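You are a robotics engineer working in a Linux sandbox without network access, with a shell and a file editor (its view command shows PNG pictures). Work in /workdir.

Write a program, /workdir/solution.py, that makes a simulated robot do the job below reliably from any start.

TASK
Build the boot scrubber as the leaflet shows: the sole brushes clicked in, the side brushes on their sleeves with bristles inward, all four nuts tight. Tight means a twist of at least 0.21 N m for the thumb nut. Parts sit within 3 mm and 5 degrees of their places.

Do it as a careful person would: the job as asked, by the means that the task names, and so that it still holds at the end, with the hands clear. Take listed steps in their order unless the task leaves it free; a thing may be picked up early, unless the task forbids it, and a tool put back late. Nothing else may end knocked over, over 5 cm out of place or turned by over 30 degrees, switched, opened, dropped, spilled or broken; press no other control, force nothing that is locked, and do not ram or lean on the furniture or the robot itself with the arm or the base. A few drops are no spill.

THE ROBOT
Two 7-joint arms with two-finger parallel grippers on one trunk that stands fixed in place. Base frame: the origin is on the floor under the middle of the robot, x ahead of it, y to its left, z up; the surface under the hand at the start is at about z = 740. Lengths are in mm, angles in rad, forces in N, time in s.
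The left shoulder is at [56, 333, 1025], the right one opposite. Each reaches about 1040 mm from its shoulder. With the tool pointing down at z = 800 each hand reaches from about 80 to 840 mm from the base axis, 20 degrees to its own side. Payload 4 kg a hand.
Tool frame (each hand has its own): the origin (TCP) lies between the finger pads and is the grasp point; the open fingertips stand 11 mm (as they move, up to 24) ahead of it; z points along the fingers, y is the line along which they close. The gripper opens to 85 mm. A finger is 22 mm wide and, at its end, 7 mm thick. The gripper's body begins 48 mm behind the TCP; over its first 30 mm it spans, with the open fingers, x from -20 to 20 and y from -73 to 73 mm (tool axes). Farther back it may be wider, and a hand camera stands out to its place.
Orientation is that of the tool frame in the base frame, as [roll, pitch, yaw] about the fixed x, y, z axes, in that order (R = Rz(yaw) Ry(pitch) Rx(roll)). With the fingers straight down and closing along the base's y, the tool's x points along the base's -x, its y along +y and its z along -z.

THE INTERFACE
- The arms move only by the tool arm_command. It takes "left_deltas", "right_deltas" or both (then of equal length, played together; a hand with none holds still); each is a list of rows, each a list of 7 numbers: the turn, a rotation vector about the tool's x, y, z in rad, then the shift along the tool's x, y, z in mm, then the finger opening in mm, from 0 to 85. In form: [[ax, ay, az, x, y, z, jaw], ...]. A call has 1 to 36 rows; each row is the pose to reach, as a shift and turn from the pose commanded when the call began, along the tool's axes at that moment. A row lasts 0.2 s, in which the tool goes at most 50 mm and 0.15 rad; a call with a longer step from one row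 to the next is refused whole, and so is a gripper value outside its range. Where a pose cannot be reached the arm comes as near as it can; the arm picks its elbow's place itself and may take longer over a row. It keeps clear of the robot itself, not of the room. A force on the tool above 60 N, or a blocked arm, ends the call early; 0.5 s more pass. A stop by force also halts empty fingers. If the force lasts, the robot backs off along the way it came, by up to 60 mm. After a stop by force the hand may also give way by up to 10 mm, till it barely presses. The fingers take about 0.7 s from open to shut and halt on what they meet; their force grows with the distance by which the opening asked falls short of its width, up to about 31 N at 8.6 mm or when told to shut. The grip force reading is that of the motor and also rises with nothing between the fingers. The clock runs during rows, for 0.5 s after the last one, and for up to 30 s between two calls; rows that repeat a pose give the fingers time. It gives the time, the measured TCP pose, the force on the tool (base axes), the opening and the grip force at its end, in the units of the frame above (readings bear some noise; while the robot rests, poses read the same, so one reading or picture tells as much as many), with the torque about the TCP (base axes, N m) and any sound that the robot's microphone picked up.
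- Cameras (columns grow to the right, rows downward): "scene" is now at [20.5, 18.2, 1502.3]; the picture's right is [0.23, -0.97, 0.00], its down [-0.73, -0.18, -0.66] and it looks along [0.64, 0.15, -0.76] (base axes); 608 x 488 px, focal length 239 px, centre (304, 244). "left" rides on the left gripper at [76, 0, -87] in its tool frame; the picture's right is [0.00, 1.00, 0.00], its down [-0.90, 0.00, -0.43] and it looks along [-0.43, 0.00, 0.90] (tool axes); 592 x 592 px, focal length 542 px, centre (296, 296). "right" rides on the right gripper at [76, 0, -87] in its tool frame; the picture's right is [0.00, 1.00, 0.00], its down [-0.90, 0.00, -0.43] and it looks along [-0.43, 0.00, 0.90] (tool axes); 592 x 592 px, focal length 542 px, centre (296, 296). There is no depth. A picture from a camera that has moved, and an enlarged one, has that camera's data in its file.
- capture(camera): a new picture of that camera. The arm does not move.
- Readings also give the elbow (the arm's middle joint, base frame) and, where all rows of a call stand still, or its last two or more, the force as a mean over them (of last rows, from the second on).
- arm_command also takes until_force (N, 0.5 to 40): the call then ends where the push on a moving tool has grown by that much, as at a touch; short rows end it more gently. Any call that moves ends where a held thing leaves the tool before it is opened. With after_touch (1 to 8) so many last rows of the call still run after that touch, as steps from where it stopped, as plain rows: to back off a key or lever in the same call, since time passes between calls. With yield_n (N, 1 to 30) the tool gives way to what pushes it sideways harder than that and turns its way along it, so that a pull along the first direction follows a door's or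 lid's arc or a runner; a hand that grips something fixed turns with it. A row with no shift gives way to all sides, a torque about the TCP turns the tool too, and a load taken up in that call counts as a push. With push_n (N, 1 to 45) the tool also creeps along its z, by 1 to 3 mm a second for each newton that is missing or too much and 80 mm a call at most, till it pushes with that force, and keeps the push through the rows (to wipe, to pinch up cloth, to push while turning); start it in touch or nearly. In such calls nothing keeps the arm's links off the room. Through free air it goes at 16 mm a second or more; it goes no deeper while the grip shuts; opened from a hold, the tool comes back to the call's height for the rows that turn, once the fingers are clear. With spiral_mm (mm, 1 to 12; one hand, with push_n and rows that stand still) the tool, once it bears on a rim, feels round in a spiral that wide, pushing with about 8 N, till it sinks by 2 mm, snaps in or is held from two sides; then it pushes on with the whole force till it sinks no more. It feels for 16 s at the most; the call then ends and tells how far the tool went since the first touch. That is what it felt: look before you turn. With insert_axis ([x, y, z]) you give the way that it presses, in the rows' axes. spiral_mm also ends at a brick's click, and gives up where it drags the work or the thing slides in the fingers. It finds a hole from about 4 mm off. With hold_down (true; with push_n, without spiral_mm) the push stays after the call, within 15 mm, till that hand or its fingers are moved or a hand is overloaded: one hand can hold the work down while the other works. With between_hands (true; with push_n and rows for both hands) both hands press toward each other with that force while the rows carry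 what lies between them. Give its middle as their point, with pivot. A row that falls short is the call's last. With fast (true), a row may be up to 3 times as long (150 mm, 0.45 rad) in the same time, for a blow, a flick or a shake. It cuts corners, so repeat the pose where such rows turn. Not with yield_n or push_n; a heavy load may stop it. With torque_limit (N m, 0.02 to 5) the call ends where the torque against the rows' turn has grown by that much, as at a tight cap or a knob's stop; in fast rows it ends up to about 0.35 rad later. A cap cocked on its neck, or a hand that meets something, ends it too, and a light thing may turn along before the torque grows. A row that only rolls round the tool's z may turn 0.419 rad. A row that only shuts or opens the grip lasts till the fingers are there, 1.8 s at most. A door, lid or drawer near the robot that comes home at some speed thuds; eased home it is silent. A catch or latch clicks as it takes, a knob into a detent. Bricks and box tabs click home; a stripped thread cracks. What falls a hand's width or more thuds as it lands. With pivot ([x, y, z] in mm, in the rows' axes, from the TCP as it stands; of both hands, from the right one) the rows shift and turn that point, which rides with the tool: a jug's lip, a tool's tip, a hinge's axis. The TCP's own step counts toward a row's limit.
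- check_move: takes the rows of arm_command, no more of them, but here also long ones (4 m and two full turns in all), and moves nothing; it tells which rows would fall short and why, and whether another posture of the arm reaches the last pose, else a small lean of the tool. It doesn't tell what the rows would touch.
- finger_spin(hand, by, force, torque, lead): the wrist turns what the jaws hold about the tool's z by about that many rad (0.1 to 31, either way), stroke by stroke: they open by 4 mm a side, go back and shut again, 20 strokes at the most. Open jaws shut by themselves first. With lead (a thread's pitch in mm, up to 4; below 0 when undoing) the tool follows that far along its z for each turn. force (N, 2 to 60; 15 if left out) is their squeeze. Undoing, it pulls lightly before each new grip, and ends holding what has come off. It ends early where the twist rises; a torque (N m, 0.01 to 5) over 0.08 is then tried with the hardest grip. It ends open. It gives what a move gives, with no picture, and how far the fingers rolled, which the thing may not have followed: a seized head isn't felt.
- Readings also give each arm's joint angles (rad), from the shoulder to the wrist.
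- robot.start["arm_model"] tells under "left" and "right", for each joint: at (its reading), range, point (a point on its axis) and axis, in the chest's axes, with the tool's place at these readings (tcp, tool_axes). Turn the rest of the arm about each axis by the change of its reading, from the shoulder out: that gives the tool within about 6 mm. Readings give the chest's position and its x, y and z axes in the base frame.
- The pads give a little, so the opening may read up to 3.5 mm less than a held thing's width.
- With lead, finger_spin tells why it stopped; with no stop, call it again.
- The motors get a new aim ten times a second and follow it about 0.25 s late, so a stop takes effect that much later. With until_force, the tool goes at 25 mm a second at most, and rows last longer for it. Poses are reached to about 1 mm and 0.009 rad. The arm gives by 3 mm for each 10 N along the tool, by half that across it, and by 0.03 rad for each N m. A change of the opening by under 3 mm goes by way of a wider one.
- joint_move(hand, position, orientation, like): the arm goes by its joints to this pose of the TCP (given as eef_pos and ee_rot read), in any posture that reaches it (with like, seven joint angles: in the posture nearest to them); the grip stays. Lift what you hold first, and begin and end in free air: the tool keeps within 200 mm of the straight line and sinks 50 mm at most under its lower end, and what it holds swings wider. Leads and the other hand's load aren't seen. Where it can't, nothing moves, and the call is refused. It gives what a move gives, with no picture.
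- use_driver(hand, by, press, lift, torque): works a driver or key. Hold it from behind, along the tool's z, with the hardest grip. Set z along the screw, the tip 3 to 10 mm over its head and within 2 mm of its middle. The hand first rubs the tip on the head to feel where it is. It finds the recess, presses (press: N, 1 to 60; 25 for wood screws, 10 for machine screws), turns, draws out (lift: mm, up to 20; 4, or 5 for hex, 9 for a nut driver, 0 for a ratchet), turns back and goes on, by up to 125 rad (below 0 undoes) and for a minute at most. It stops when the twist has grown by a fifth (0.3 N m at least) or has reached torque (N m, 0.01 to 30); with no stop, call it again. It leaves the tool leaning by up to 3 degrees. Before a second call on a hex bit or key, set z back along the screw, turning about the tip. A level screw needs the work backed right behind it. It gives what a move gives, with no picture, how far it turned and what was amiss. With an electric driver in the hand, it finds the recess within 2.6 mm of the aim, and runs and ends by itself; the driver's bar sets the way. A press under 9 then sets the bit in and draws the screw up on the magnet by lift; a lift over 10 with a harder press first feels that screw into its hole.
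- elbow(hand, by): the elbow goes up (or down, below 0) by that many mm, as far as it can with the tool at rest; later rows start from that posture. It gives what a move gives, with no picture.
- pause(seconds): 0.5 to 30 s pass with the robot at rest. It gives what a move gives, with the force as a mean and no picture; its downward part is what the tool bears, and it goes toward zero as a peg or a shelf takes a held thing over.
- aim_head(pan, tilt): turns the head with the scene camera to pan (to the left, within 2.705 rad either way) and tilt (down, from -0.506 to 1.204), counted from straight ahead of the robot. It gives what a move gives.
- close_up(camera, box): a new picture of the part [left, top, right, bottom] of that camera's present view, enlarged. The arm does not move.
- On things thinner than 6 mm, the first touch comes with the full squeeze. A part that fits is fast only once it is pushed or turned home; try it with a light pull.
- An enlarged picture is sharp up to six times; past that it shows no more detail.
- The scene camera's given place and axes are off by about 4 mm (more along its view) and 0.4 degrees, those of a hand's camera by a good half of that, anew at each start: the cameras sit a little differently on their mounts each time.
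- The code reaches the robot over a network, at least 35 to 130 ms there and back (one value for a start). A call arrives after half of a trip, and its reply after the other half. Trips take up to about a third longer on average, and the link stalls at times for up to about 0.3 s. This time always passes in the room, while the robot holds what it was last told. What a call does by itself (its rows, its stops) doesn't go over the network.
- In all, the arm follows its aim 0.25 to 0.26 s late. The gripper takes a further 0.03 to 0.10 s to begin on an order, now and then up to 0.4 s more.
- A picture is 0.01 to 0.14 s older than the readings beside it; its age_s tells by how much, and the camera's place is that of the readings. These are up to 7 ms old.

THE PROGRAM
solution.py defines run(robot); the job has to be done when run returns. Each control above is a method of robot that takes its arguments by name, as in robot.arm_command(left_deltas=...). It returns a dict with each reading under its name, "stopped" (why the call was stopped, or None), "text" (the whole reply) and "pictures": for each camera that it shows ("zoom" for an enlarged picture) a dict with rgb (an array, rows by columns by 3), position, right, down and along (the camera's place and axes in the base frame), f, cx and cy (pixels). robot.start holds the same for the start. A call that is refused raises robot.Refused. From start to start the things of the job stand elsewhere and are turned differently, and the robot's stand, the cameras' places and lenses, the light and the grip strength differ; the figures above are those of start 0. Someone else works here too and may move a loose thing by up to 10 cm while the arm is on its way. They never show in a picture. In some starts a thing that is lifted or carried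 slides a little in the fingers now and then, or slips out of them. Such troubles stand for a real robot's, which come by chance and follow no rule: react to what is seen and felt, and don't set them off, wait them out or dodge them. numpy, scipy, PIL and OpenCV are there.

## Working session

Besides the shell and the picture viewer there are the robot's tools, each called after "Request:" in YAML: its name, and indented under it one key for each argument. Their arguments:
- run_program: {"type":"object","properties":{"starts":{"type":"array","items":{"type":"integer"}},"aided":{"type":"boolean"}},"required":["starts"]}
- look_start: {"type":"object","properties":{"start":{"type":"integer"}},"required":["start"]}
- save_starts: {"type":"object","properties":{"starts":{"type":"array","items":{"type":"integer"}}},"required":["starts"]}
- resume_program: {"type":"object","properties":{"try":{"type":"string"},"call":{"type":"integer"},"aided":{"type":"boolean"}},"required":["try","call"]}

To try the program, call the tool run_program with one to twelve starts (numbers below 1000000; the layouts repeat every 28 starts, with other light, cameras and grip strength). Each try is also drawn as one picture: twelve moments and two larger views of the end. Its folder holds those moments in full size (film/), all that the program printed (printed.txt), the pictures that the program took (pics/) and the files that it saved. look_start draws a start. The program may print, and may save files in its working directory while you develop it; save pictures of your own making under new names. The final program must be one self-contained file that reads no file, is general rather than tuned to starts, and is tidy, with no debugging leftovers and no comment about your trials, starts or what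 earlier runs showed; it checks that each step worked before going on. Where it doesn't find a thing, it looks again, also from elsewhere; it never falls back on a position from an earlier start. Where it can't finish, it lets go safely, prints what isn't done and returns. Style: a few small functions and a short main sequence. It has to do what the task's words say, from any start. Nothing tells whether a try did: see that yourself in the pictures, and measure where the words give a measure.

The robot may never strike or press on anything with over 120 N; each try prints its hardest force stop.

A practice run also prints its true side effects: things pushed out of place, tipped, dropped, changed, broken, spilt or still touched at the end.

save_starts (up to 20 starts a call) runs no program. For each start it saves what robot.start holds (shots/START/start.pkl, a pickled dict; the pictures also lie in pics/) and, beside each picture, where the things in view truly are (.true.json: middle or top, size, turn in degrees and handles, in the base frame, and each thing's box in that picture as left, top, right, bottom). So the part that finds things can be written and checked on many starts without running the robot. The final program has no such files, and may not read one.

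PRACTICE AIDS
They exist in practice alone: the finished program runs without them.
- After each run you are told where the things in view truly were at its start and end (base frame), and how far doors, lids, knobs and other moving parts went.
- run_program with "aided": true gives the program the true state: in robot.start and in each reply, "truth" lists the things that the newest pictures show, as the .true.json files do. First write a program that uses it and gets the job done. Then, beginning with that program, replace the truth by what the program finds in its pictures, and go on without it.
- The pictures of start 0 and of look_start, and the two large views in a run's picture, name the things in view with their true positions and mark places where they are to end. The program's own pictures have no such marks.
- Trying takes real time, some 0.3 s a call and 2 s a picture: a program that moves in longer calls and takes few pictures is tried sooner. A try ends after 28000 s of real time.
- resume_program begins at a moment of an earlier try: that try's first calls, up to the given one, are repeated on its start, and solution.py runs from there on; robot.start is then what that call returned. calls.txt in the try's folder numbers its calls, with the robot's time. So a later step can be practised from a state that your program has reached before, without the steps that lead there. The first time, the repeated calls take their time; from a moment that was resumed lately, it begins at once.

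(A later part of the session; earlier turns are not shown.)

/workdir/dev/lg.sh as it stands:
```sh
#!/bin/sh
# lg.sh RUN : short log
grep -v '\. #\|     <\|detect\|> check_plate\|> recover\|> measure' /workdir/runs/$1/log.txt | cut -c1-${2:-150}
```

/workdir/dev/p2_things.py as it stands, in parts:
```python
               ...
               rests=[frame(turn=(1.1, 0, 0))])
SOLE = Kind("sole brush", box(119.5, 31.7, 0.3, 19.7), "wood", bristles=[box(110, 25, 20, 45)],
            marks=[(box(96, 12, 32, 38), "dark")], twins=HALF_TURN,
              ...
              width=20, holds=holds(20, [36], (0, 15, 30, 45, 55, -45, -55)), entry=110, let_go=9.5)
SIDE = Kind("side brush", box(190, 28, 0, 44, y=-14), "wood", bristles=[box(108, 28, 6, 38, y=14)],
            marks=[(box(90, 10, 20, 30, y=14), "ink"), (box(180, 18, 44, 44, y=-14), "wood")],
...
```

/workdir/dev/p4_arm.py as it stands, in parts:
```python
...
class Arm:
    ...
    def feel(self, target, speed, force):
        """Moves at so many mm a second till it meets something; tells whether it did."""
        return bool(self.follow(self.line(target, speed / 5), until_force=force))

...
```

View /workdir/runs/011_start2/film.png

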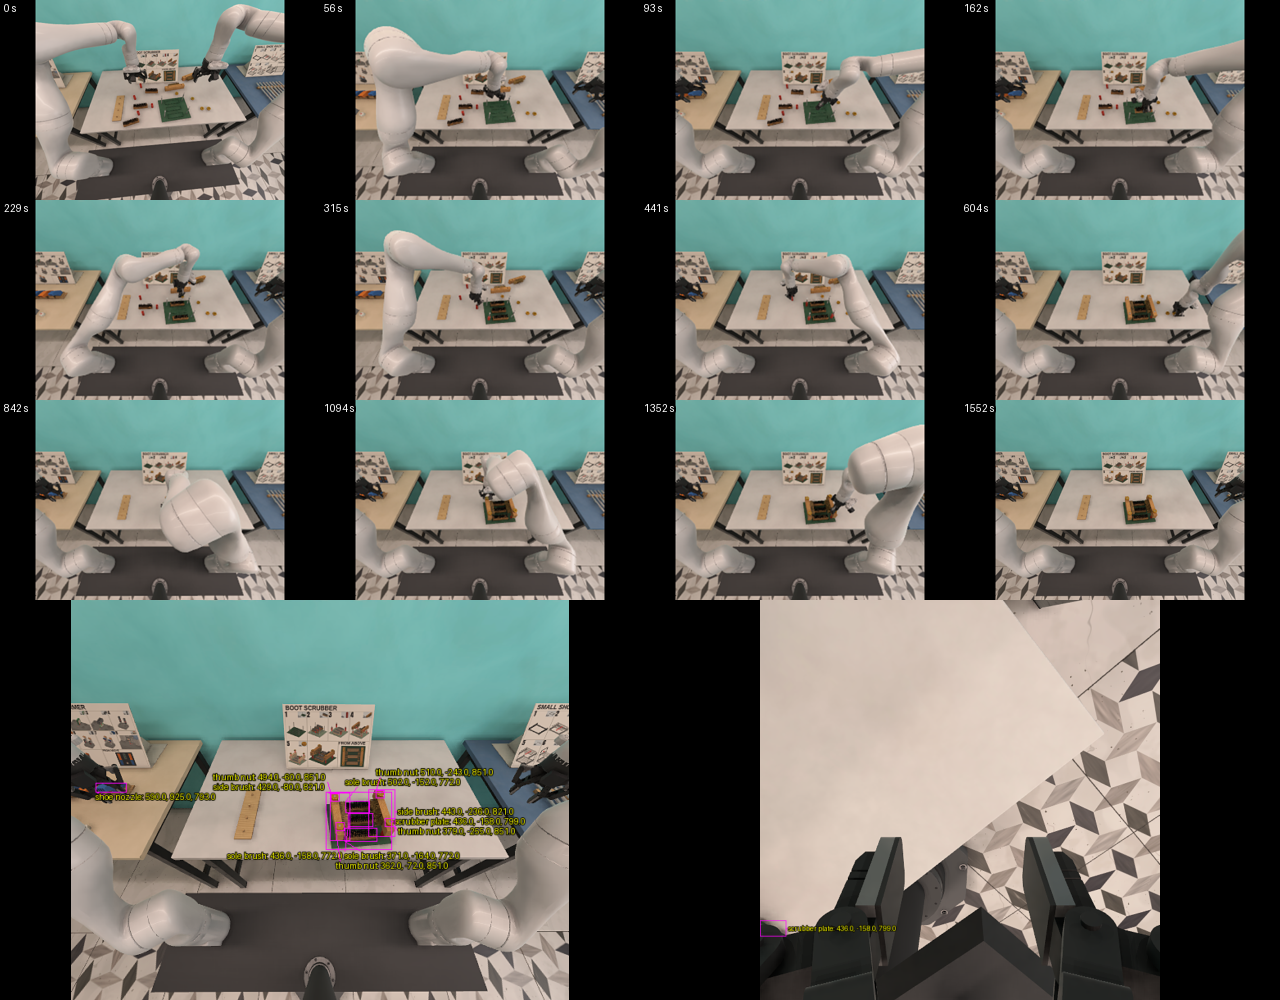

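```bash
cd /workdir; dev/lg.sh 011_start2 120 | grep -v "sight\|> check_hold" | sed 's/sole brush/sole/g; s/side brush/side/g' | awk 'NR>8' | head -120; tail -1 runs/011_start2/log.txt
```

```text
  127.6      fit plate [17, 18] sup 0.93 [-3.42, -1.75, -0.002, 0.001]
  127.6       plate [ 436.1  -157.69  740.  ] y-84.83 t0
  127.6    fit plate [16] sup 0.97 [-0.0, 0.0, -0.0, -0.178, -0.421, 7.331, -0.0, -0.001, 0.0]
  127.6 > take <sole [336.05 192.52 740.  ] y-74.86 t0> <right c0.4 hold [ 0.   0.  38.5] h-0.0 l[0. 0.]>
  148.0    fit sole [19, 20] sup 0.99 [0.261, -0.015, -0.228, 0.0]
  158.9 > insert <sole [  0. -66.   9.] y-0.00 t0> <right c0.8 hold [ 0.   0.  38.5] h-0.0 l[0. 0.]>
  165.3     fit sole [21] sup 0.98 [-0.1, 0.201, -0.259, -0.0, 0.005, 0.001]
  165.3      held dev [-0.1   0.2  -0.26] [-0.02  0.3   0.05]
  178.3 > confirm <sole [  0. -66.   9.] y-0.00 t0> right
  180.2    fit sole [22] sup 0.98 [0.261, 0.222, 2.019, -0.003]
  180.2     fit plate [22] sup 0.98 [0.36, -0.415, 0.0, -0.001]
  180.2      plate [ 436.46 -158.11  740.  ] y-84.90 t0
  180.2 > take <sole [637.42  22.91 740.  ] y86.15 t0> <left c0.5 hold [ 0.   0.  38.5] h-0.0 l[0. 0.]>
  197.8    fit sole [23, 24] sup 0.98 [-0.061, -0.009, -0.269, -0.001]
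  206.6 > insert <sole [ 0. 66.  9.] y-0.00 t0> <left c0.9 hold [ 0.   0.  38.5] h-0.0 l[0. 0.]>
  212.5     fit sole [25] sup 1.00 [-0.628, 0.142, 0.236, -0.0, 0.002, 0.001]
  212.5      held dev [-0.63  0.14  0.24] [-0.02  0.1   0.06]
  225.6 > confirm <sole [ 0. 66.  9.] y-0.00 t0> left
  229.6    fit sole [26] sup 0.98 [0.006, -0.063, 2.117, -0.0]
  229.6     fit plate [26] sup 0.97 [-0.182, 0.512, 0.0, 0.0]
  229.6      plate [ 436.28 -157.59  740.  ] y-84.89 t0
  229.6 > take <sole [475.9  123.78 740.  ] y92.72 t0> <left c0.8 hold [ 0.   0.  38.5] h-0.0 l[0. 0.]>
  236.0    fit sole [27, 28] sup 0.99 [0.21, 0.136, -0.51, 0.0]
  246.8 > insert <sole [0. 0. 9.] y-0.00 t0> <left c1.0 hold [ 0.   0.  38.5] h-0.0 l[0. 0.]>
  253.0     fit sole [29] sup 1.00 [-0.512, 0.249, -0.739, -0.001, 0.008, 0.002]
  253.0      held dev [-0.51  0.25 -0.74] [-0.03  0.48  0.1 ]
  262.5 > confirm <sole [0. 0. 9.] y-0.00 t0> left
  264.5    fit sole [30] sup 1.00 [0.111, -0.528, 1.562, -0.002]
  264.5     fit plate [30] sup 1.00 [0.042, -0.132, -0.002, -0.002]
  264.5      plate [ 436.32 -157.73  740.  ] y-84.98 t0
  264.5 > take <sleeve [405.33 136.94 740.  ] y-4.15 t0> <left c0.2 hold [ 0.   0.  60.3] h-0.0 l[0. 0.]>
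  271.4    fit sleeve [31, 32] sup 0.94 [-0.28, -0.007, -0.531, 0.047]
  284.4 > insert <sleeve [-92. -66.   9.] y-0.00 t0> <left c1.0 hold [ 0.   0.  60.3] h-0.0 l[0. 0.]>
  289.5     fit sleeve [33] sup 0.99 [-0.069, 0.152, 0.324, -0.002, 0.001, -0.0]
  289.5      held dev [-0.07  0.15  0.32] [-0.12  0.03 -0.  ]
  304.9 > confirm <sleeve [-92. -66.   9.] y-0.00 t0> left
  306.8    fit sleeve [34] sup 0.62 [0.192, -0.829, 0.255, -0.001]
  306.8     fit plate [34] sup 0.96 [0.068, -0.278, -0.0, 0.001]
  306.8      plate [ 436.39 -158.    740.  ] y-84.89 t0
  306.8 > take <sleeve [466.83  23.49 740.  ] y3.89 t0> <left c0.3 hold [ 0.   0.  60.3] h-0.0 l[0. 0.]>
  312.8    fit sleeve [35, 36] sup 0.97 [-0.047, -0.004, 0.686, -0.09]
  321.8 > insert <sleeve [-92.  66.   9.] y-0.00 t0> <left c1.1 hold [ 0.   0.  60.3] h-0.0 l[0. 0.]>
  326.4     fit sleeve [37] sup 0.98 [-0.212, -0.079, 1.411, 0.003, -0.01, -0.0]
  326.4      held dev [-0.21 -0.08  1.41] [ 0.16 -0.58 -0.  ]
  341.1 > confirm <sleeve [-92.  66.   9.] y-0.00 t0> left
  343.1    fit sleeve [38] sup 0.59 [-0.408, 0.487, 0.094, -0.002]
  343.1     fit plate [38] sup 0.94 [-0.586, 0.124, -0.0, -0.001]
  343.1      plate [ 435.8  -157.88  740.  ] y-84.96 t0
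  343.1 > take <sleeve [565.06 176.59 740.  ] y6.52 t0> <left c0.3 hold [ 0.   0.  60.3] h-0.0 l[0. 0.]>
  349.1    fit sleeve [39, 40] sup 0.97 [-0.08, 0.096, 0.157, 0.06]
  361.9 > insert <sleeve [ 92. -66.   9.] y-0.00 t0> <left c1.6 hold [ 0.   0.  60.3] h-0.0 l[0. 0.]>
  368.1     fit sleeve [41] sup 1.00 [0.614, 0.129, 0.342, -0.002, -0.003, -0.0]
  368.1      held dev [0.61 0.13 0.34] [-0.11 -0.18 -0.  ]
  385.5 > confirm <sleeve [ 92. -66.   9.] y-0.00 t0> left
  387.5    fit sleeve [42] sup 0.65 [0.693, -1.094, 0.13, -0.006]
  387.5     fit plate [42] sup 1.00 [0.646, 0.718, -0.0, 0.002]
  387.5      plate [ 436.45 -157.16  740.  ] y-84.85 t0
  387.5 > relay <sleeve [704.27 125.43 740.  ] y-4.69 t0>
  387.5  > take <sleeve [704.27 125.43 740.  ] y-4.69 t0> <left c1.1 hold [ 0.   0.  60.3] h-0.0 l[0. 0.]>
  394.8     fit sleeve [43, 44] sup 0.96 [-0.304, 0.081, -0.281, 0.039]
  405.7  > set_down <sleeve [556.65  70.82 740.  ] y-0.00 t0> <left c0.3 hold [ 0.   0.  60.3] h-0.0 l[0. 0.]>
  411.5      fit sleeve [45] sup 1.00 [-0.272, 0.005, 0.491, 0.001, -0.004, -0.0]
  411.5       held dev [-0.27  0.01  0.49] [ 0.06 -0.24 -0.  ]
  419.6 > take <sleeve [556.65  70.82 740.  ] y-0.00 t0> <right c0.3 hold [ 0.   0.  60.3] h-0.0 l[0. 0.]>
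  436.1    fit sleeve [46, 47] sup 0.97 [0.126, -0.308, -0.515, 0.027]
  444.8 > insert <sleeve [92. 66.  9.] y-0.00 t0> <right c1.0 hold [ 0.   0.  60.3] h-0.0 l[0. 0.]>
  450.2     fit sleeve [48] sup 0.99 [0.539, 0.242, -0.754, -0.001, 0.003, -0.0]
  450.2      held dev [ 0.54  0.24 -0.75] [-0.07  0.18 -0.  ]
  460.9     fit sleeve [49] sup 0.99 [0.176, 0.035, -0.196, -0.0, -0.002, -0.0]
  460.9      held dev [ 0.72  0.28 -0.95] [-0.08  0.06 -0.  ]
  481.7 > confirm <sleeve [92. 66.  9.] y-0.00 t0> right
  483.8    fit sleeve [50] sup 0.61 [-0.128, -0.579, 0.187, -0.0]
  483.8     fit plate [50] sup 1.00 [-0.854, -0.471, -0.0, -0.001]
  483.8      plate [ 435.59 -157.63  740.  ] y-84.90 t0
  483.8 > take <side [ 673.55 -198.    740.  ] y-82.28 t0> <right c0.5 hold [ 0.   0.  41.8] h-0.0 l[0. 0.]>
  491.3    fit side [51, 52] sup 1.00 [0.072, -0.021, -0.094, -0.001]
  501.0 > insert <side [-78.   0.  59.] y-90.00 t0> <right c0.3 hold [ 0.   0.  41.8] h-0.0 l[0. 0.]>
  507.2     fit side [53] sup 1.00 [0.185, 0.484, -1.557, 0.0, 0.001, -0.001]
  507.2      held dev [ 0.18  0.48 -1.56] [ 0.02  0.06 -0.08]
  524.4 > confirm <side [-78.   0.  59.] y-90.00 t0> right
  526.8    fit side [54] sup 0.96 [0.14, -0.967, -0.466, 0.003]
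  526.8     fit plate [54] sup 0.94 [0.54, -0.264, -0.0, 0.001]
  526.8      plate [ 436.13 -157.9   740.  ] y-84.82 t0
  526.8 > take <side [ 817.91 -385.05  740.  ] y-68.13 t0> <right c1.2 hold [ 0.  -5.1 41.1] h180.0 l[15. -0.]>
  534.5 > take <side [ 791.81 -395.01  739.28] y111.84 t0> <right c1.8 hold [ 0.   2.8 41.6] h180.0 l[-8.  0.]>
  550.0    fit side [56, 57] sup 1.00 [0.055, 0.109, 0.051, -0.0]
  559.5 > insert <side [78.  0. 59.] y90.00 t0> <right c0.2 hold [ 0.   2.8 41.6] h180.0 l[-8.  0.]>
  568.7     fit side [58] sup 0.91 [0.181, 2.121, 4.208, 0.002, -0.004, 0.001]
  568.7      held dev [0.18 2.12 4.21] [ 0.1  -0.26  0.07]
  585.5 > confirm <side [78.  0. 59.] y90.00 t0> right
  588.7    fit side [59] sup 0.96 [0.145, -0.496, -0.641, 0.001]
  588.7     fit plate [59] sup 0.97 [0.182, 0.375, -0.0, -0.001]
  588.7      plate [ 436.32 -157.52  740.  ] y-84.87 t0
  588.7 > take <nut [ 409.78 -455.34  740.  ] y-12.51 t0> <right c0.3 hold [ 0.   0.  27.7] h-0.0 l[0. 0.]>
  596.5    fit nut [60, 61] sup 0.75 [-0.166, 0.639, -2.102, 0.013]
  607.4 > insert <nut [ 92. -66. 103.] y-0.00 t0> <right c0.5 hold [ 0.   0.  27.7] h-0.0 l[0. 0.]>
  613.8     fit nut [62] sup 0.68 [0.271, 0.329, -0.354, -0.001, -0.008, -0.0]
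  613.8      held dev [ 0.27  0.33 -0.35] [-0.03 -0.47 -0.  ]
  627.1 > confirm <nut [ 92. -66. 103.] y-0.00 t0> right
  629.5    fit nut [63] sup 0.85 [-0.217, -0.531, -0.586, 0.011]
  629.5     fit plate [63] sup 0.99 [-0.287, -0.048, 0.0, 0.003]
  629.5      plate [ 436.03 -157.57  740.  ] y-84.73 t0
  629.5 > take <nut [ 523.42 -344.96  740.  ] y-11.75 t0> <right c0.4 hold [ 0.   0.  27.7] h-0.0 l[0. 0.]>
  636.6    fit nut [64, 65] sup 0.73 [0.016, -0.472, 0.656, 0.015]
  650.2 > insert <nut [-92. -66. 103.] y-0.00 t0> <right c0.5 hold [ 0.   0.  27.7] h-0.0 l[0. 0.]>
  655.7     fit nut [66] sup 0.64 [-0.258, 0.37, 0.446, -0.0, -0.001, -0.0]
  655.7      held dev [-0.26  0.37  0.45] [-0.01 -0.06 -0.  ]
  666.1 > confirm <nut [-92. -66. 103.] y-0.00 t0> right
  668.4    fit nut [67] sup 0.83 [0.248, 0.043, -0.441, 0.024]
  668.4     fit plate [67] sup 1.00 [0.212, 0.101, -0.0, -0.001]
  668.4      plate [ 436.24 -157.47  740.  ] y-84.78 t0
  668.4 > take <nut [ 592.58 -211.69  740.  ] y-11.56 t0> <right c0.8 hold [ 0.   0.  27.7] h-0.0 l[0. 0.]>
  675.8    fit nut [68, 69] sup 0.72 [0.44, -0.191, 1.038, -0.049]
  687.8 > insert <nut [ 92.  66. 103.] y-0.00 t0> <right c0.5 hold [ 0.   0.  27.7] h-0.0 l[0. 0.]>
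  692.1     fit nut [70] sup 0.66 [-1.138, 0.411, 0.586, -0.0, 0.004, -0.0]
  692.1      held dev [-1.14  0.41  0.59] [-0.02  0.25 -0.  ]
  700.2 > confirm <nut [ 92.  66. 103.] y-0.00 t0> right
  702.8    fit nut [71] sup 0.84 [0.257, -0.339, -0.406, 0.006]
  702.8     fit plate [71] sup 0.99 [-0.595, -0.108, -0.0, 0.0]
  702.8      plate [ 435.64 -157.58  740.  ] y-84.77 t0
 1551.8 cpu 51.652550828
```

```bash
cd /workdir && f() { awk -v a=$2 -v b=$3 '$1>=a && $1<=b' runs/$1/log.txt | sed 's/ q \[[^]]*\]//; s/arm_c//; s/until_force/uf/; s/sole brush/sole/g' | cut -c1-${4:-190}; }; f 011_start2 165 178; echo; f 011_start2 450 482; echo; f 011_start2 613 628;  echo; f 011_start2 735 960 260; echo START0;  sed -n '/> insert/,$p' runs/011_start0/log.txt | grep -v '     <\|detect' | sed 's/ q \[[^]]*\]//; s/arm_c//; s/until_force/uf/; s/sole brush/sole/g' | cut -c1-190 | head -60
```

```text
  165.3  > check_hold right
  165.3     fit sole [21] sup 0.98 [-0.1, 0.201, -0.259, -0.0, 0.005, 0.001]
  165.3      held dev [-0.1   0.2  -0.26] [-0.02  0.3   0.05]
  166.4  . #94 r  1  [ 370.5 -164.   798.6] h-84.6 l[ 0.3 -0.4] F [0.1, 0.0, -1.0] w 32.0
  168.3  . #96 r  1  [ 370.4 -162.8  798.7] h-84.6 l[ 0.3 -0.4] F [-0.5, 0.3, -0.8] w 32.0
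  170.2  . #98 r  1  [ 370.2 -163.9  798.1] h-85.1 l[-0.2 -0.4] F [0.8, -0.4, -0.8] w 32.0
  174.2  . #100 r  12 {'uf': 6} [ 370.6 -163.2  787.4] h-85.0 l[ 0.1 -0.4] F [1.2, -0.3, 0.0] w 32.0 heard: snap stopped in row 11 (right hand): the force on the tool changed by as much as w
  175.2  . #101 r  1  [ 369.7 -163.4  788.2] h-85.0 l[ 0.1 -0.4] F [-0.6, -0.1, 1.1] w 44.8
  177.2  . #102 r  6  [ 368.8 -163.9  895.2] h-84.6 l[-0.1 -0.3] F [0.1, 0.1, -0.5] w 44.8

  450.2  > check_hold right
  450.2     fit sleeve [48] sup 0.99 [0.539, 0.242, -0.754, -0.001, 0.003, -0.0]
  450.2      held dev [ 0.54  0.24 -0.75] [-0.07  0.18 -0.  ]
  451.3  . #311 r  1  [ 508.9 -241.6  922. ] h-174.5 l[ 0.4 -0.3] F [0.0, -0.5, -0.5] w 18.8
  453.3  . #313 r  1  [ 509.3 -242.7  923. ] h-175.0 l[-0.1 -0.3] F [-0.2, -0.3, -0.9] w 18.8
  455.2  . #315 r  1  [ 510.2 -242.6  921.9] h-175.0 l[-0.1 -0.4] F [0.0, -0.4, -0.5] w 18.8
  458.9  . #317 r  12 {'uf': 6} [ 510.4 -243.5  914.8] h-174.5 l[ 0.3 -0.6] F [-2.2, -0.6, 0.1] w 18.8 stopped in row 10 (right hand): the force on the tool changed by as much as was asked; 
  459.8  . #318 r  1  [ 510.7 -242.   933.6] h-175.0 l[0.2 0.4] F [-0.1, -0.4, -0.2] w 18.8
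  460.9  > check_hold right
  460.9     fit sleeve [49] sup 0.99 [0.176, 0.035, -0.196, -0.0, -0.002, -0.0]
  460.9      held dev [ 0.72  0.28 -0.95] [-0.08  0.06 -0.  ]
  461.9  . #321 r  1  [ 509.3 -242.3  922.4] h-175.0 l[-0.3 -0.3] F [-0.6, 0.4, 0.8] w 18.8
  465.5  . #323 r  12 {'uf': 6} [ 509.5 -242.1  915.6] h-174.6 l[-0.2 -0.2] F [0.5, -1.9, 0.8] w 18.8 stopped in row 9 (right hand): the force on the tool changed by as much as was asked; th
  474.3  . #324 r  3 {'push_n': 8} [ 508.9 -244.5  835.2] h-174.7 l[1.8 0.4] F [0.2, 0.3, -2.0] w 18.8 the right tool went since the first touch: [-0.6, -2.7, -80.7]
  475.5  . #325 r  3 {'uf': 10} [ 508.8 -244.5  825. ] h-174.8 l[1.7 0.6] F [1.2, -2.0, 1.6] w 18.8
  477.9  . #326 r  9 {'uf': 6} [ 508.9 -244.8  813.2] h-174.7 l[1.8 0.4] F [0.3, -0.4, 3.0] w 18.8
  478.9  . #327 r  1  [ 508.4 -244.2  812.4] h-174.6 l[2.1 0.4] F [-0.1, -0.7, 0.7] w 33.2
  480.6  . #328 r  5  [ 508.1 -244.8  899. ] h-174.6 l[2.1 0.5] F [0.5, -0.2, 0.0] w 33.2
  481.7 > confirm <sleeve [92. 66.  9.] y-0.00 t0> right

  613.8  > check_hold right
  613.8     fit nut [62] sup 0.68 [0.271, 0.329, -0.354, -0.001, -0.008, -0.0]
  613.8      held dev [ 0.27  0.33 -0.35] [-0.03 -0.47 -0.  ]
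  614.9  . #422 r  1  [ 378.1 -255.9  890.5] h-174.8 l[0.2 0.1] F [-0.3, -0.7, 0.5] w 29.0
  616.8  . #424 r  1  [ 377.9 -255.1  890.8] h-174.8 l[-0.3  0.5] F [0.7, 0.0, -0.8] w 29.0
  618.8  . #426 r  1  [ 378.6 -254.7  890.1] h-174.8 l[0.1 0.5] F [-0.5, 0.9, 0.0] w 29.0
  622.9  . #428 r  12 {'uf': 6} [ 377.5 -255.5  876.9] h-174.8 l[0.2 0.5] F [-0.2, -0.1, -0.1] w 29.0
  624.0  . #429 r  2 {'uf': 6} [ 377.2 -255.5  876. ] h-174.8 l[0.2 0.5] F [-1.0, -0.5, -0.7] w 29.0 stopped in row 2 (right hand): the force on the tool changed by as much as was asked; the
  625.0  . #430 r  1  [ 377.5 -255.2  876.3] h-174.8 l[0.2 0.5] F [0.1, 0.4, 0.8] w 43.0
  626.0  . #431 r  2  [ 378.1 -255.6  895.8] h-174.8 l[0.2 0.5] F [-0.4, 0.0, -0.8] w 43.0
  627.1 > confirm <nut [ 92. -66. 103.] y-0.00 t0> right

  735.1   . #516 r  7  [ 640.8 -189.7  898.3] h-157.4 l[ 0.5 11.9] F [0.6, -0.2, 0.2] w 42.9
  736.2 > take <nut [ 646.85 -188.98  740.  ] y-0.00 t0> <right c0.3 hold [ 0.   0.  27.7] h-0.0 l[0. 0.]>
  737.2  . #518 r  2  [ 647.2 -188.5  914.5] h-157.4 l[-0.3  0.3] F [-0.5, -0.1, -0.3] w 42.9
  738.3  > sight <nut [ 646.85 -188.98  740.  ] y-0.00 t0>
  738.3     detect nut 75 1 [0.8]
  740.0  . #521 r  4  [ 644.2 -189.2  816.6] h-159.9 l[ 0.2 -0.3] F [-0.6, -0.8, -0.1] w 42.9
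  741.1    fit nut [75, 76] sup 0.72 [-0.068, 0.022, -0.71, -0.031]
  742.4  . #524 r  1  [ 646.  -188.3  809.4] h-161.6 l[0.1 0.1] F [0.2, -0.4, -0.2] w 42.9
  745.9  . #526 r  9 {'uf': 8} [ 645.6 -188.8  766.2] h-161.6 l[0.  0.1] F [-0.5, 0.4, -0.3] w 42.9
  747.1  . #527 r  1  [ 645.6 -188.7  766.5] h-161.6 l[0.1 0.1] F [-0.9, -0.2, 0.7] w 29.3
  749.1  . #528 r  7  [ 646.4 -189.3  901.4] h-161.6 l[0.1 0.1] F [-0.1, -0.2, -1.3] w 29.3
  750.3 > insert <nut [-92.  66. 103.] y-0.00 t0> <right c0.6 hold [ 0.   0.  27.7] h-0.0 l[0. 0.]>
  752.2  . #530 r  6  [492.6 -58.6 902.6] h-174.8 l[-0.1 -0.1] F [-0.5, 0.1, 0.1] w 29.3
  754.1  . #532 r  1  [494.  -59.8 900.7] h-174.8 l[-0.2 -0.1] F [0.5, -0.1, -0.3] w 29.3
  755.2  > check_hold right
  755.2     fit nut [77] sup 0.67 [0.114, 0.332, -0.459, -0.001, -0.004, 0.0]
  755.2      held dev [ 0.11  0.33 -0.46] [-0.03 -0.21  0.  ]
  756.3  . #535 r  1  [492.9 -59.5 889.3] h-174.8 l[ 0.3 -0. ] F [0.0, 0.0, -0.2] w 29.3
  760.6  . #537 r  12 {'uf': 6} [492.5 -59.9 876.6] h-174.8 l[0.1 0.4] F [-0.5, -2.4, 0.1] w 28.9 stopped in row 12 (right hand): the force on the tool changed by as much as was asked; the commanded pose now lies on the row's line, as far along as the tool got
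  761.6  . #538 r  1  [492.2 -59.1 876.4] h-174.8 l[0.2 0.4] F [-0.5, 0.0, -0.7] w 42.6
  762.4  . #539 r  1  [491.  -59.3 897.2] h-174.8 l[0.2 0.4] F [0.2, 0.2, 0.4] w 42.6
  763.5 > confirm <nut [-92.  66. 103.] y-0.00 t0> right
  764.7  . #541 r  3  [ 492.7  -61.4 1003.9] h-174.9 l[-0.1  0.3] F [-0.5, 0.8, -0.8] w 42.6
  765.8    fit nut [78] sup 0.82 [0.441, -0.159, -0.501, -0.004]
  765.8  > check_plate
  765.8     fit plate [78] sup 1.00 [-0.571, 0.081, -0.0, -0.001]
  765.8      plate [ 435.07 -157.5   740.  ] y-84.80 t0
  765.8 > tighten <nut [-92. -66. 103.] y-0.00 t0>
  765.8  > confirm <nut [-92. -66. 103.] y-0.00 t0> right
  768.0   . #544 r  4  [ 358.3  -76.  1003.8] h-174.9 l[-0.1 -0.1] F [0.0, 0.7, 0.3] w 42.6
  769.0     fit nut [79] sup 0.88 [0.864, -0.218, -0.893, 0.047]
  769.0   > check_plate
  769.0      fit plate [79] sup 0.98 [1.223, -0.013, -0.0, -0.0]
  769.0       plate [ 436.3  -157.51  740.  ] y-84.80 t0
  771.5  . #547 r  7  [361.6 -69.2 898. ] h-129.8 l[0.  0.2] F [0.5, 0.2, -1.1] w 42.6
  774.2  . #549 r  5 {'uf': 8} [362.6 -71.3 876.6] h-129.9 l[0.  0.1] F [-0.3, 0.3, -0.2] w 42.6
  775.0  . #550 r  1  [362.6 -71.3 877.7] h-129.9 l[0.  0.2] F [0.4, 0.2, -0.2] w 42.6
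  841.9  . #552 r finge 0  [362.5 -72.1 875.2] h0.0 l[-0.6  0.6] F [-0.7, 0.0, -0.3] w 44.2 fingers rolled: 16.581 strokes: 6
  901.4  . #553 r finge 0  [361.4 -71.3 873. ] h-0.2 l[-0.3  0.4] F [0.0, -0.5, -1.2] w 43.8 fingers rolled: 12.566 strokes: 5
  956.0  . #554 r finge 0  [362.  -72.1 871.8] h63.0 l[-0.3 -0.6] F [0.7, 0.0, 0.6] w 42.8 fingers rolled: 9.233 strokes: 5 stopped: the twist at the wrist rose to the torque asked for
  957.0  . #555 r  2  [361.6 -72.1 896.2] h63.0 l[-0.2 -0.6] F [-0.5, -0.3, -0.8] w 42.8
  958.1 > tighten <nut [-92.  66. 103.] y-0.00 t0>
  958.1  > confirm <nut [-92.  66. 103.] y-0.00 t0> right
  959.8   . #557 r  5  [ 494.5  -57.7 1003.1] h63.0 l[-0.  -0.1] F [-0.5, 0.7, 0.5] w 42.8
START0
  154.9 > insert <sole [ 0. 66.  9.] y-0.00 t0> <left c0.8 hold [ 0.   0.  38.5] h-0.0 l[0. 0.]>
  158.3  . #86 l  13  [434.4  69.9 911.4] h91.6 l[0.1 0.2] F [0.1, 0.9, -0.7] w 31.9
  161.0  . #88 l  5  [435.   70.4 808.4] h91.6 l[0.2 0.1] F [-0.5, 0.0, -0.6] w 31.9
  162.1  > check_hold left
  162.1     fit sole [21] sup 1.00 [0.339, 0.215, -0.036, -0.0, 0.007, 0.001]
  162.1      held dev [ 0.34  0.21 -0.04] [-0.03  0.42  0.08]
  163.1  . #91 l  1  [434.2  70.3 798.6] h91.7 l[-0.4 -0.5] F [-0.9, -0.8, -0.3] w 31.9
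  167.3  . #93 l  12 {'uf': 6} [433.8  70.6 787.4] h91.2 l[ 0.  -0.4] F [0.9, 1.0, 0.3] w 31.9 heard: snap stopped in row 12 (left hand): the force on the tool changed by as much as was aske
  168.3  . #94 l  1  [434.8  69.4 787.4] h91.2 l[ 0.  -0.4] F [-0.3, -0.7, -0.3] w 45.2
  170.3  . #95 l  6  [433.2  69.6 896.2] h91.2 l[ 0.1 -0.4] F [-0.2, -0.7, 0.2] w 45.2
  171.3 > confirm <sole [ 0. 66.  9.] y-0.00 t0> left
  172.2  . #97 l  1  [433.7  75.2 913.9] h91.2 l[ 0.1 -0.4] F [-0.3, -1.4, -0.2] w 45.2
  173.2    fit sole [22] sup 0.98 [-0.442, -0.253, 2.181, -0.007]
  173.2  > check_plate
  173.2     fit plate [22] sup 0.94 [-0.366, 0.305, 0.0, -0.002]
  173.2      plate [499.76  72.05 740.  ] y91.46 t0
  173.2 > take <sole [481.97 403.04 740.  ] y6.42 t0> <left c0.9 hold [ 0.   0.  38.5] h-0.0 l[0. 0.]>
  177.7  . #100 l  13  [481.  401.8 914.6] h-173.4 l[-0.2  0.2] F [-0.3, 0.4, 0.1] w 45.2
  178.8  > sight <sole [481.97 403.04 740.  ] y6.42 t0>
  181.7  . #103 l  4  [482.9 403.3 828.6] h-173.8 l[ 0.2 -0.2] F [0.6, -0.6, -0.8] w 45.2
  182.7    fit sole [23, 24] sup 0.97 [-0.028, -0.2, -0.375, -0.001]
  184.1  . #106 l  1  [484.7 402.2 820. ] h-173.7 l[-0.3 -0.2] F [0.5, 0.3, -0.7] w 45.2
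  187.6  . #108 l  9 {'uf': 8} [484.8 403.9 778.3] h-174.0 l[-0.1  0.1] F [0.0, -1.3, -0.7] w 45.2
  188.4  . #109 l  1  [483.9 402.9 778.2] h-174.1 l[-0.   0.1] F [-0.8, 0.1, 0.6] w 45.2
  190.7  . #111 l  1  [484.  403.  778.1] h-174.0 l[-0.1  0.1] F [0.9, 0.6, 0.8] w 31.9
  192.7  . #112 l  7  [484.5 402.7 913.5] h-174.0 l[-0.1  0.1] F [-0.7, 0.4, -1.3] w 31.9
  193.8 > insert <sole [  0. -66.   9.] y-0.00 t0> <left c0.9 hold [ 0.   0.  38.5] h-0.0 l[0. 0.]>
  197.0  . #114 l  13  [565.8  72.3 909.9] h91.4 l[-0.1 -0.4] F [-0.3, 0.8, -0.9] w 31.9
  199.6  . #116 l  5  [565.3  74.4 808.3] h91.5 l[0.2 0.1] F [0.5, -0.3, -1.0] w 31.9
  200.7  > check_hold left
  200.7     fit sole [25] sup 1.00 [0.092, 0.148, 0.137, -0.0, 0.005, 0.0]
  200.7      held dev [0.09 0.15 0.14] [-0.01  0.3   0.01]
  201.8  . #119 l  1  [565.6  73.5 798.1] h91.5 l[-0.3 -0.4] F [0.7, 0.4, -0.8] w 31.9
  206.2  . #121 l  12 {'uf': 6} [565.9  73.8 787.5] h91.5 l[ 0.1 -0.1] F [-0.5, 0.3, -0.3] w 31.9 heard: snap stopped in row 12 (left hand): the force on the tool changed by as much as was a
  207.2  . #122 l  1  [566.   73.8 787.5] h91.5 l[ 0.1 -0.1] F [-0.2, 0.8, -0.7] w 45.3
  209.1  . #123 l  6  [565.9  73.1 896.4] h91.5 l[ 0.1 -0.1] F [-0.2, -0.5, -0.1] w 45.3
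  210.2 > confirm <sole [  0. -66.   9.] y-0.00 t0> left
  211.0  . #125 l  1  [565.6  78.7 913.3] h91.5 l[ 0.1 -0.1] F [-0.3, 0.4, -0.1] w 45.3
  212.1    fit sole [26] sup 0.98 [0.063, -0.665, 2.273, 0.002]
  212.1  > check_plate
  212.1     fit plate [26] sup 0.89 [0.053, -0.12, -0.0, 0.001]
  212.1      plate [499.81  71.93 740.  ] y91.51 t0
  212.1 > take <sole [375.9 351.4 740. ] y94.02 t0> <left c0.4 hold [ 0.  -3.3 38.3] h-0.0 l[-8.  0.]>
  214.9  . #128 l  9  [397.7 353.3 915.2] h93.9 l[-7.8 -0. ] F [0.0, 0.2, 0.0] w 51.8
  216.0  > sight <sole [375.9 351.4 740. ] y94.02 t0>
  217.8  . #131 l  4  [386.8 351.9 827.8] h93.9 l[-8.2  0. ] F [0.8, -0.1, -0.4] w 51.8
  218.8    fit sole [27, 28] sup 0.96 [0.358, 0.141, -0.523, 0.006]
  219.9  . #134 l  1  [387.4 351.8 819.9] h93.8 l[-8.2 -0.1] F [0.1, -0.8, 0.6] w 51.8
  223.4  . #136 l  9 {'uf': 8} [380.6 351.  778.2] h93.9 l[-8.2 -0.1] F [0.3, -0.3, -0.3] w 51.8
  224.4  . #137 l  1  [380.8 351.4 778.4] h93.7 l[-8.1  0.4] F [0.5, 0.9, 0.6] w 32.4
  227.2  . #138 l  7  [380.7 350.3 913.6] h93.7 l[-8.   0.3] F [0.0, 0.3, -0.5] w 32.4
  228.2 > insert <sole [0. 0. 9.] y-0.00 t0> <left c0.9 hold [ 0.  -3.3 38.3] h-0.0 l[-8.  0.]>
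  231.4  . #140 l  9  [499.6  72.4 912.3] h91.5 l[ 0. -0.] F [-1.3, 0.8, -0.2] w 32.4
  234.1  . #142 l  5  [499.2  72.3 807.9] h91.5 l[ 0. -0.] F [-0.6, -1.3, -0.8] w 32.4
  235.2  > check_hold left
  235.2     fit sole [29] sup 0.93 [-0.35, 0.007, 0.61, 0.0, -0.004, -0.001]
  235.2      held dev [-0.35  0.01  0.61] [ 0.01 -0.25 -0.05]
  236.2  . #145 l  1  [499.8  71.  799.2] h91.5 l[ 0. -0.] F [-0.4, -0.2, -0.6] w 32.4
  240.4  . #147 l  12 {'uf': 6} [499.   71.4 788.9] h91.5 l[-0.4  0.3] F [-0.8, 0.4, 0.6] w 31.8 stopped in row 12 (left hand): the force on the tool changed by as much as was asked; the com
  241.9  . #148 l  1  [500.9  70.5 809.2] h91.5 l[0.1 0.3] F [-0.8, 1.2, -1.2] w 31.8
```

```bash
cd /workdir && f() { awk -v a=$2 -v b=$3 '$1>=a && $1<=b' runs/$1/log.txt | grep -v '     <\|detect\|> check' | sed 's/ q \[[^]]*\]//; s/arm_c//; s/until_force/uf/; s/sole brush/sole/g;s/stopped in row.*as was asked.*/STOP/' | cut -c1-${4:-190}; }; f 011_start0 241 292 | head -50; python dev/ov.py 011_start0 29 30 31; cp pics/ov.png pics/ov0.png;  python dev/ov.py 011_start2 61 62 63 48 50 58
```

```text
  241.9  . #148 l  1  [500.9  70.5 809.2] h91.5 l[0.1 0.3] F [-0.8, 1.2, -1.2] w 31.8
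  243.0     fit sole [30] sup 0.91 [-0.048, 0.153, -0.104, -0.0, 0.002, -0.0]
  243.0      held dev [-0.4   0.16  0.51] [ 0.01 -0.12 -0.06]
  244.8  . #151 l  1  [500.6  71.1 799.4] h91.5 l[0.1 0.4] F [0.6, 0.1, 0.0] w 31.8
  248.8  . #153 l  12 {'uf': 6} [499.   71.3 788.9] h91.5 l[0.  0.3] F [-0.7, 0.8, 0.1] w 31.8 STOP
  249.7  . #154 l  1  [501.   72.2 808.9] h91.5 l[-0.1 -0.2] F [-0.2, -0.6, -0.5] w 31.8
  250.8     fit sole [31] sup 0.91 [-0.066, 0.047, 0.004, 0.0, 0.002, -0.001]
  250.8      held dev [-0.46  0.21  0.51] [ 0.01 -0.01 -0.1 ]
  251.8  . #157 l  1  [500.   71.2 798.9] h91.5 l[-0.1  0.3] F [-0.9, 0.1, -0.7] w 31.8
  255.8  . #159 l  12 {'uf': 6} [498.8  71.4 788.9] h91.2 l[-0.2  0.1] F [-0.5, 0.4, 1.1] w 31.8 STOP
  255.8  !! TROUBLE a sole would not go into its place
  255.8 > recover
  258.0  . #160 l  7  [499.3  71.  912.8] h91.2 l[-0.1  0.1] F [0.2, -0.3, -0.5] w 31.8
  259.0  > set_down <sole [522.58 314.13 740.  ] y-0.00 t0> <left c0.3 hold [ 0.  -3.3 38.3] h-0.0 l[-8.  0.]>
  262.1   . #162 l  12  [522.6 313.8 913.7] h179.9 l[-0.   0.3] F [-0.1, -0.3, -0.7] w 31.8
  265.0   . #164 l  6  [523.7 314.5 809.6] h179.8 l[ 0.1 -0. ] F [0.2, -0.7, -0.6] w 31.8
  266.0      fit sole [32] sup 0.93 [-0.11, 0.014, 0.25, 0.0, 0.001, -0.001]
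  266.0       held dev [-0.57  0.22  0.76] [ 0.02  0.02 -0.15]
  268.0   . #167 l  6 {'uf': 6} [522.6 315.  783.3] h179.8 l[ 0.1 -0. ] F [0.0, -0.1, -0.7] w 31.8
  269.9   . #168 l  7 {'uf': 3} [522.8 313.6 779.8] h179.8 l[0.1 0.1] F [-1.7, -0.5, 0.1] w 31.8 STOP
  271.3   . #169 l  1  [522.9 313.6 779.8] h179.8 l[0.1 0.1] F [0.4, -0.5, -0.6] w 45.3
  273.3   . #170 l  6  [522.9 313.6 895.2] h179.9 l[0.1 0.1] F [0.5, 0.3, 0.3] w 45.3
  274.4 > survey
  276.8  . #173 l  3  [480.8 314.7 981.3] h179.8 l[-0.4 -0.1] F [-0.3, 0.3, -0.7] w 45.3
  280.3  . #175 l  9  [ 399.4  640.2 1001.6] h-137.4 l[-0.  -0.1] F [1.3, 0.4, 0.1] w 45.3
  282.4  > measure_plate
  289.1   . #182 l  17  [ 492.4  100.9 1022.8] h103.9 l[ 0.1 12.4] F [0.0, -0.2, 0.6] w 45.3
```

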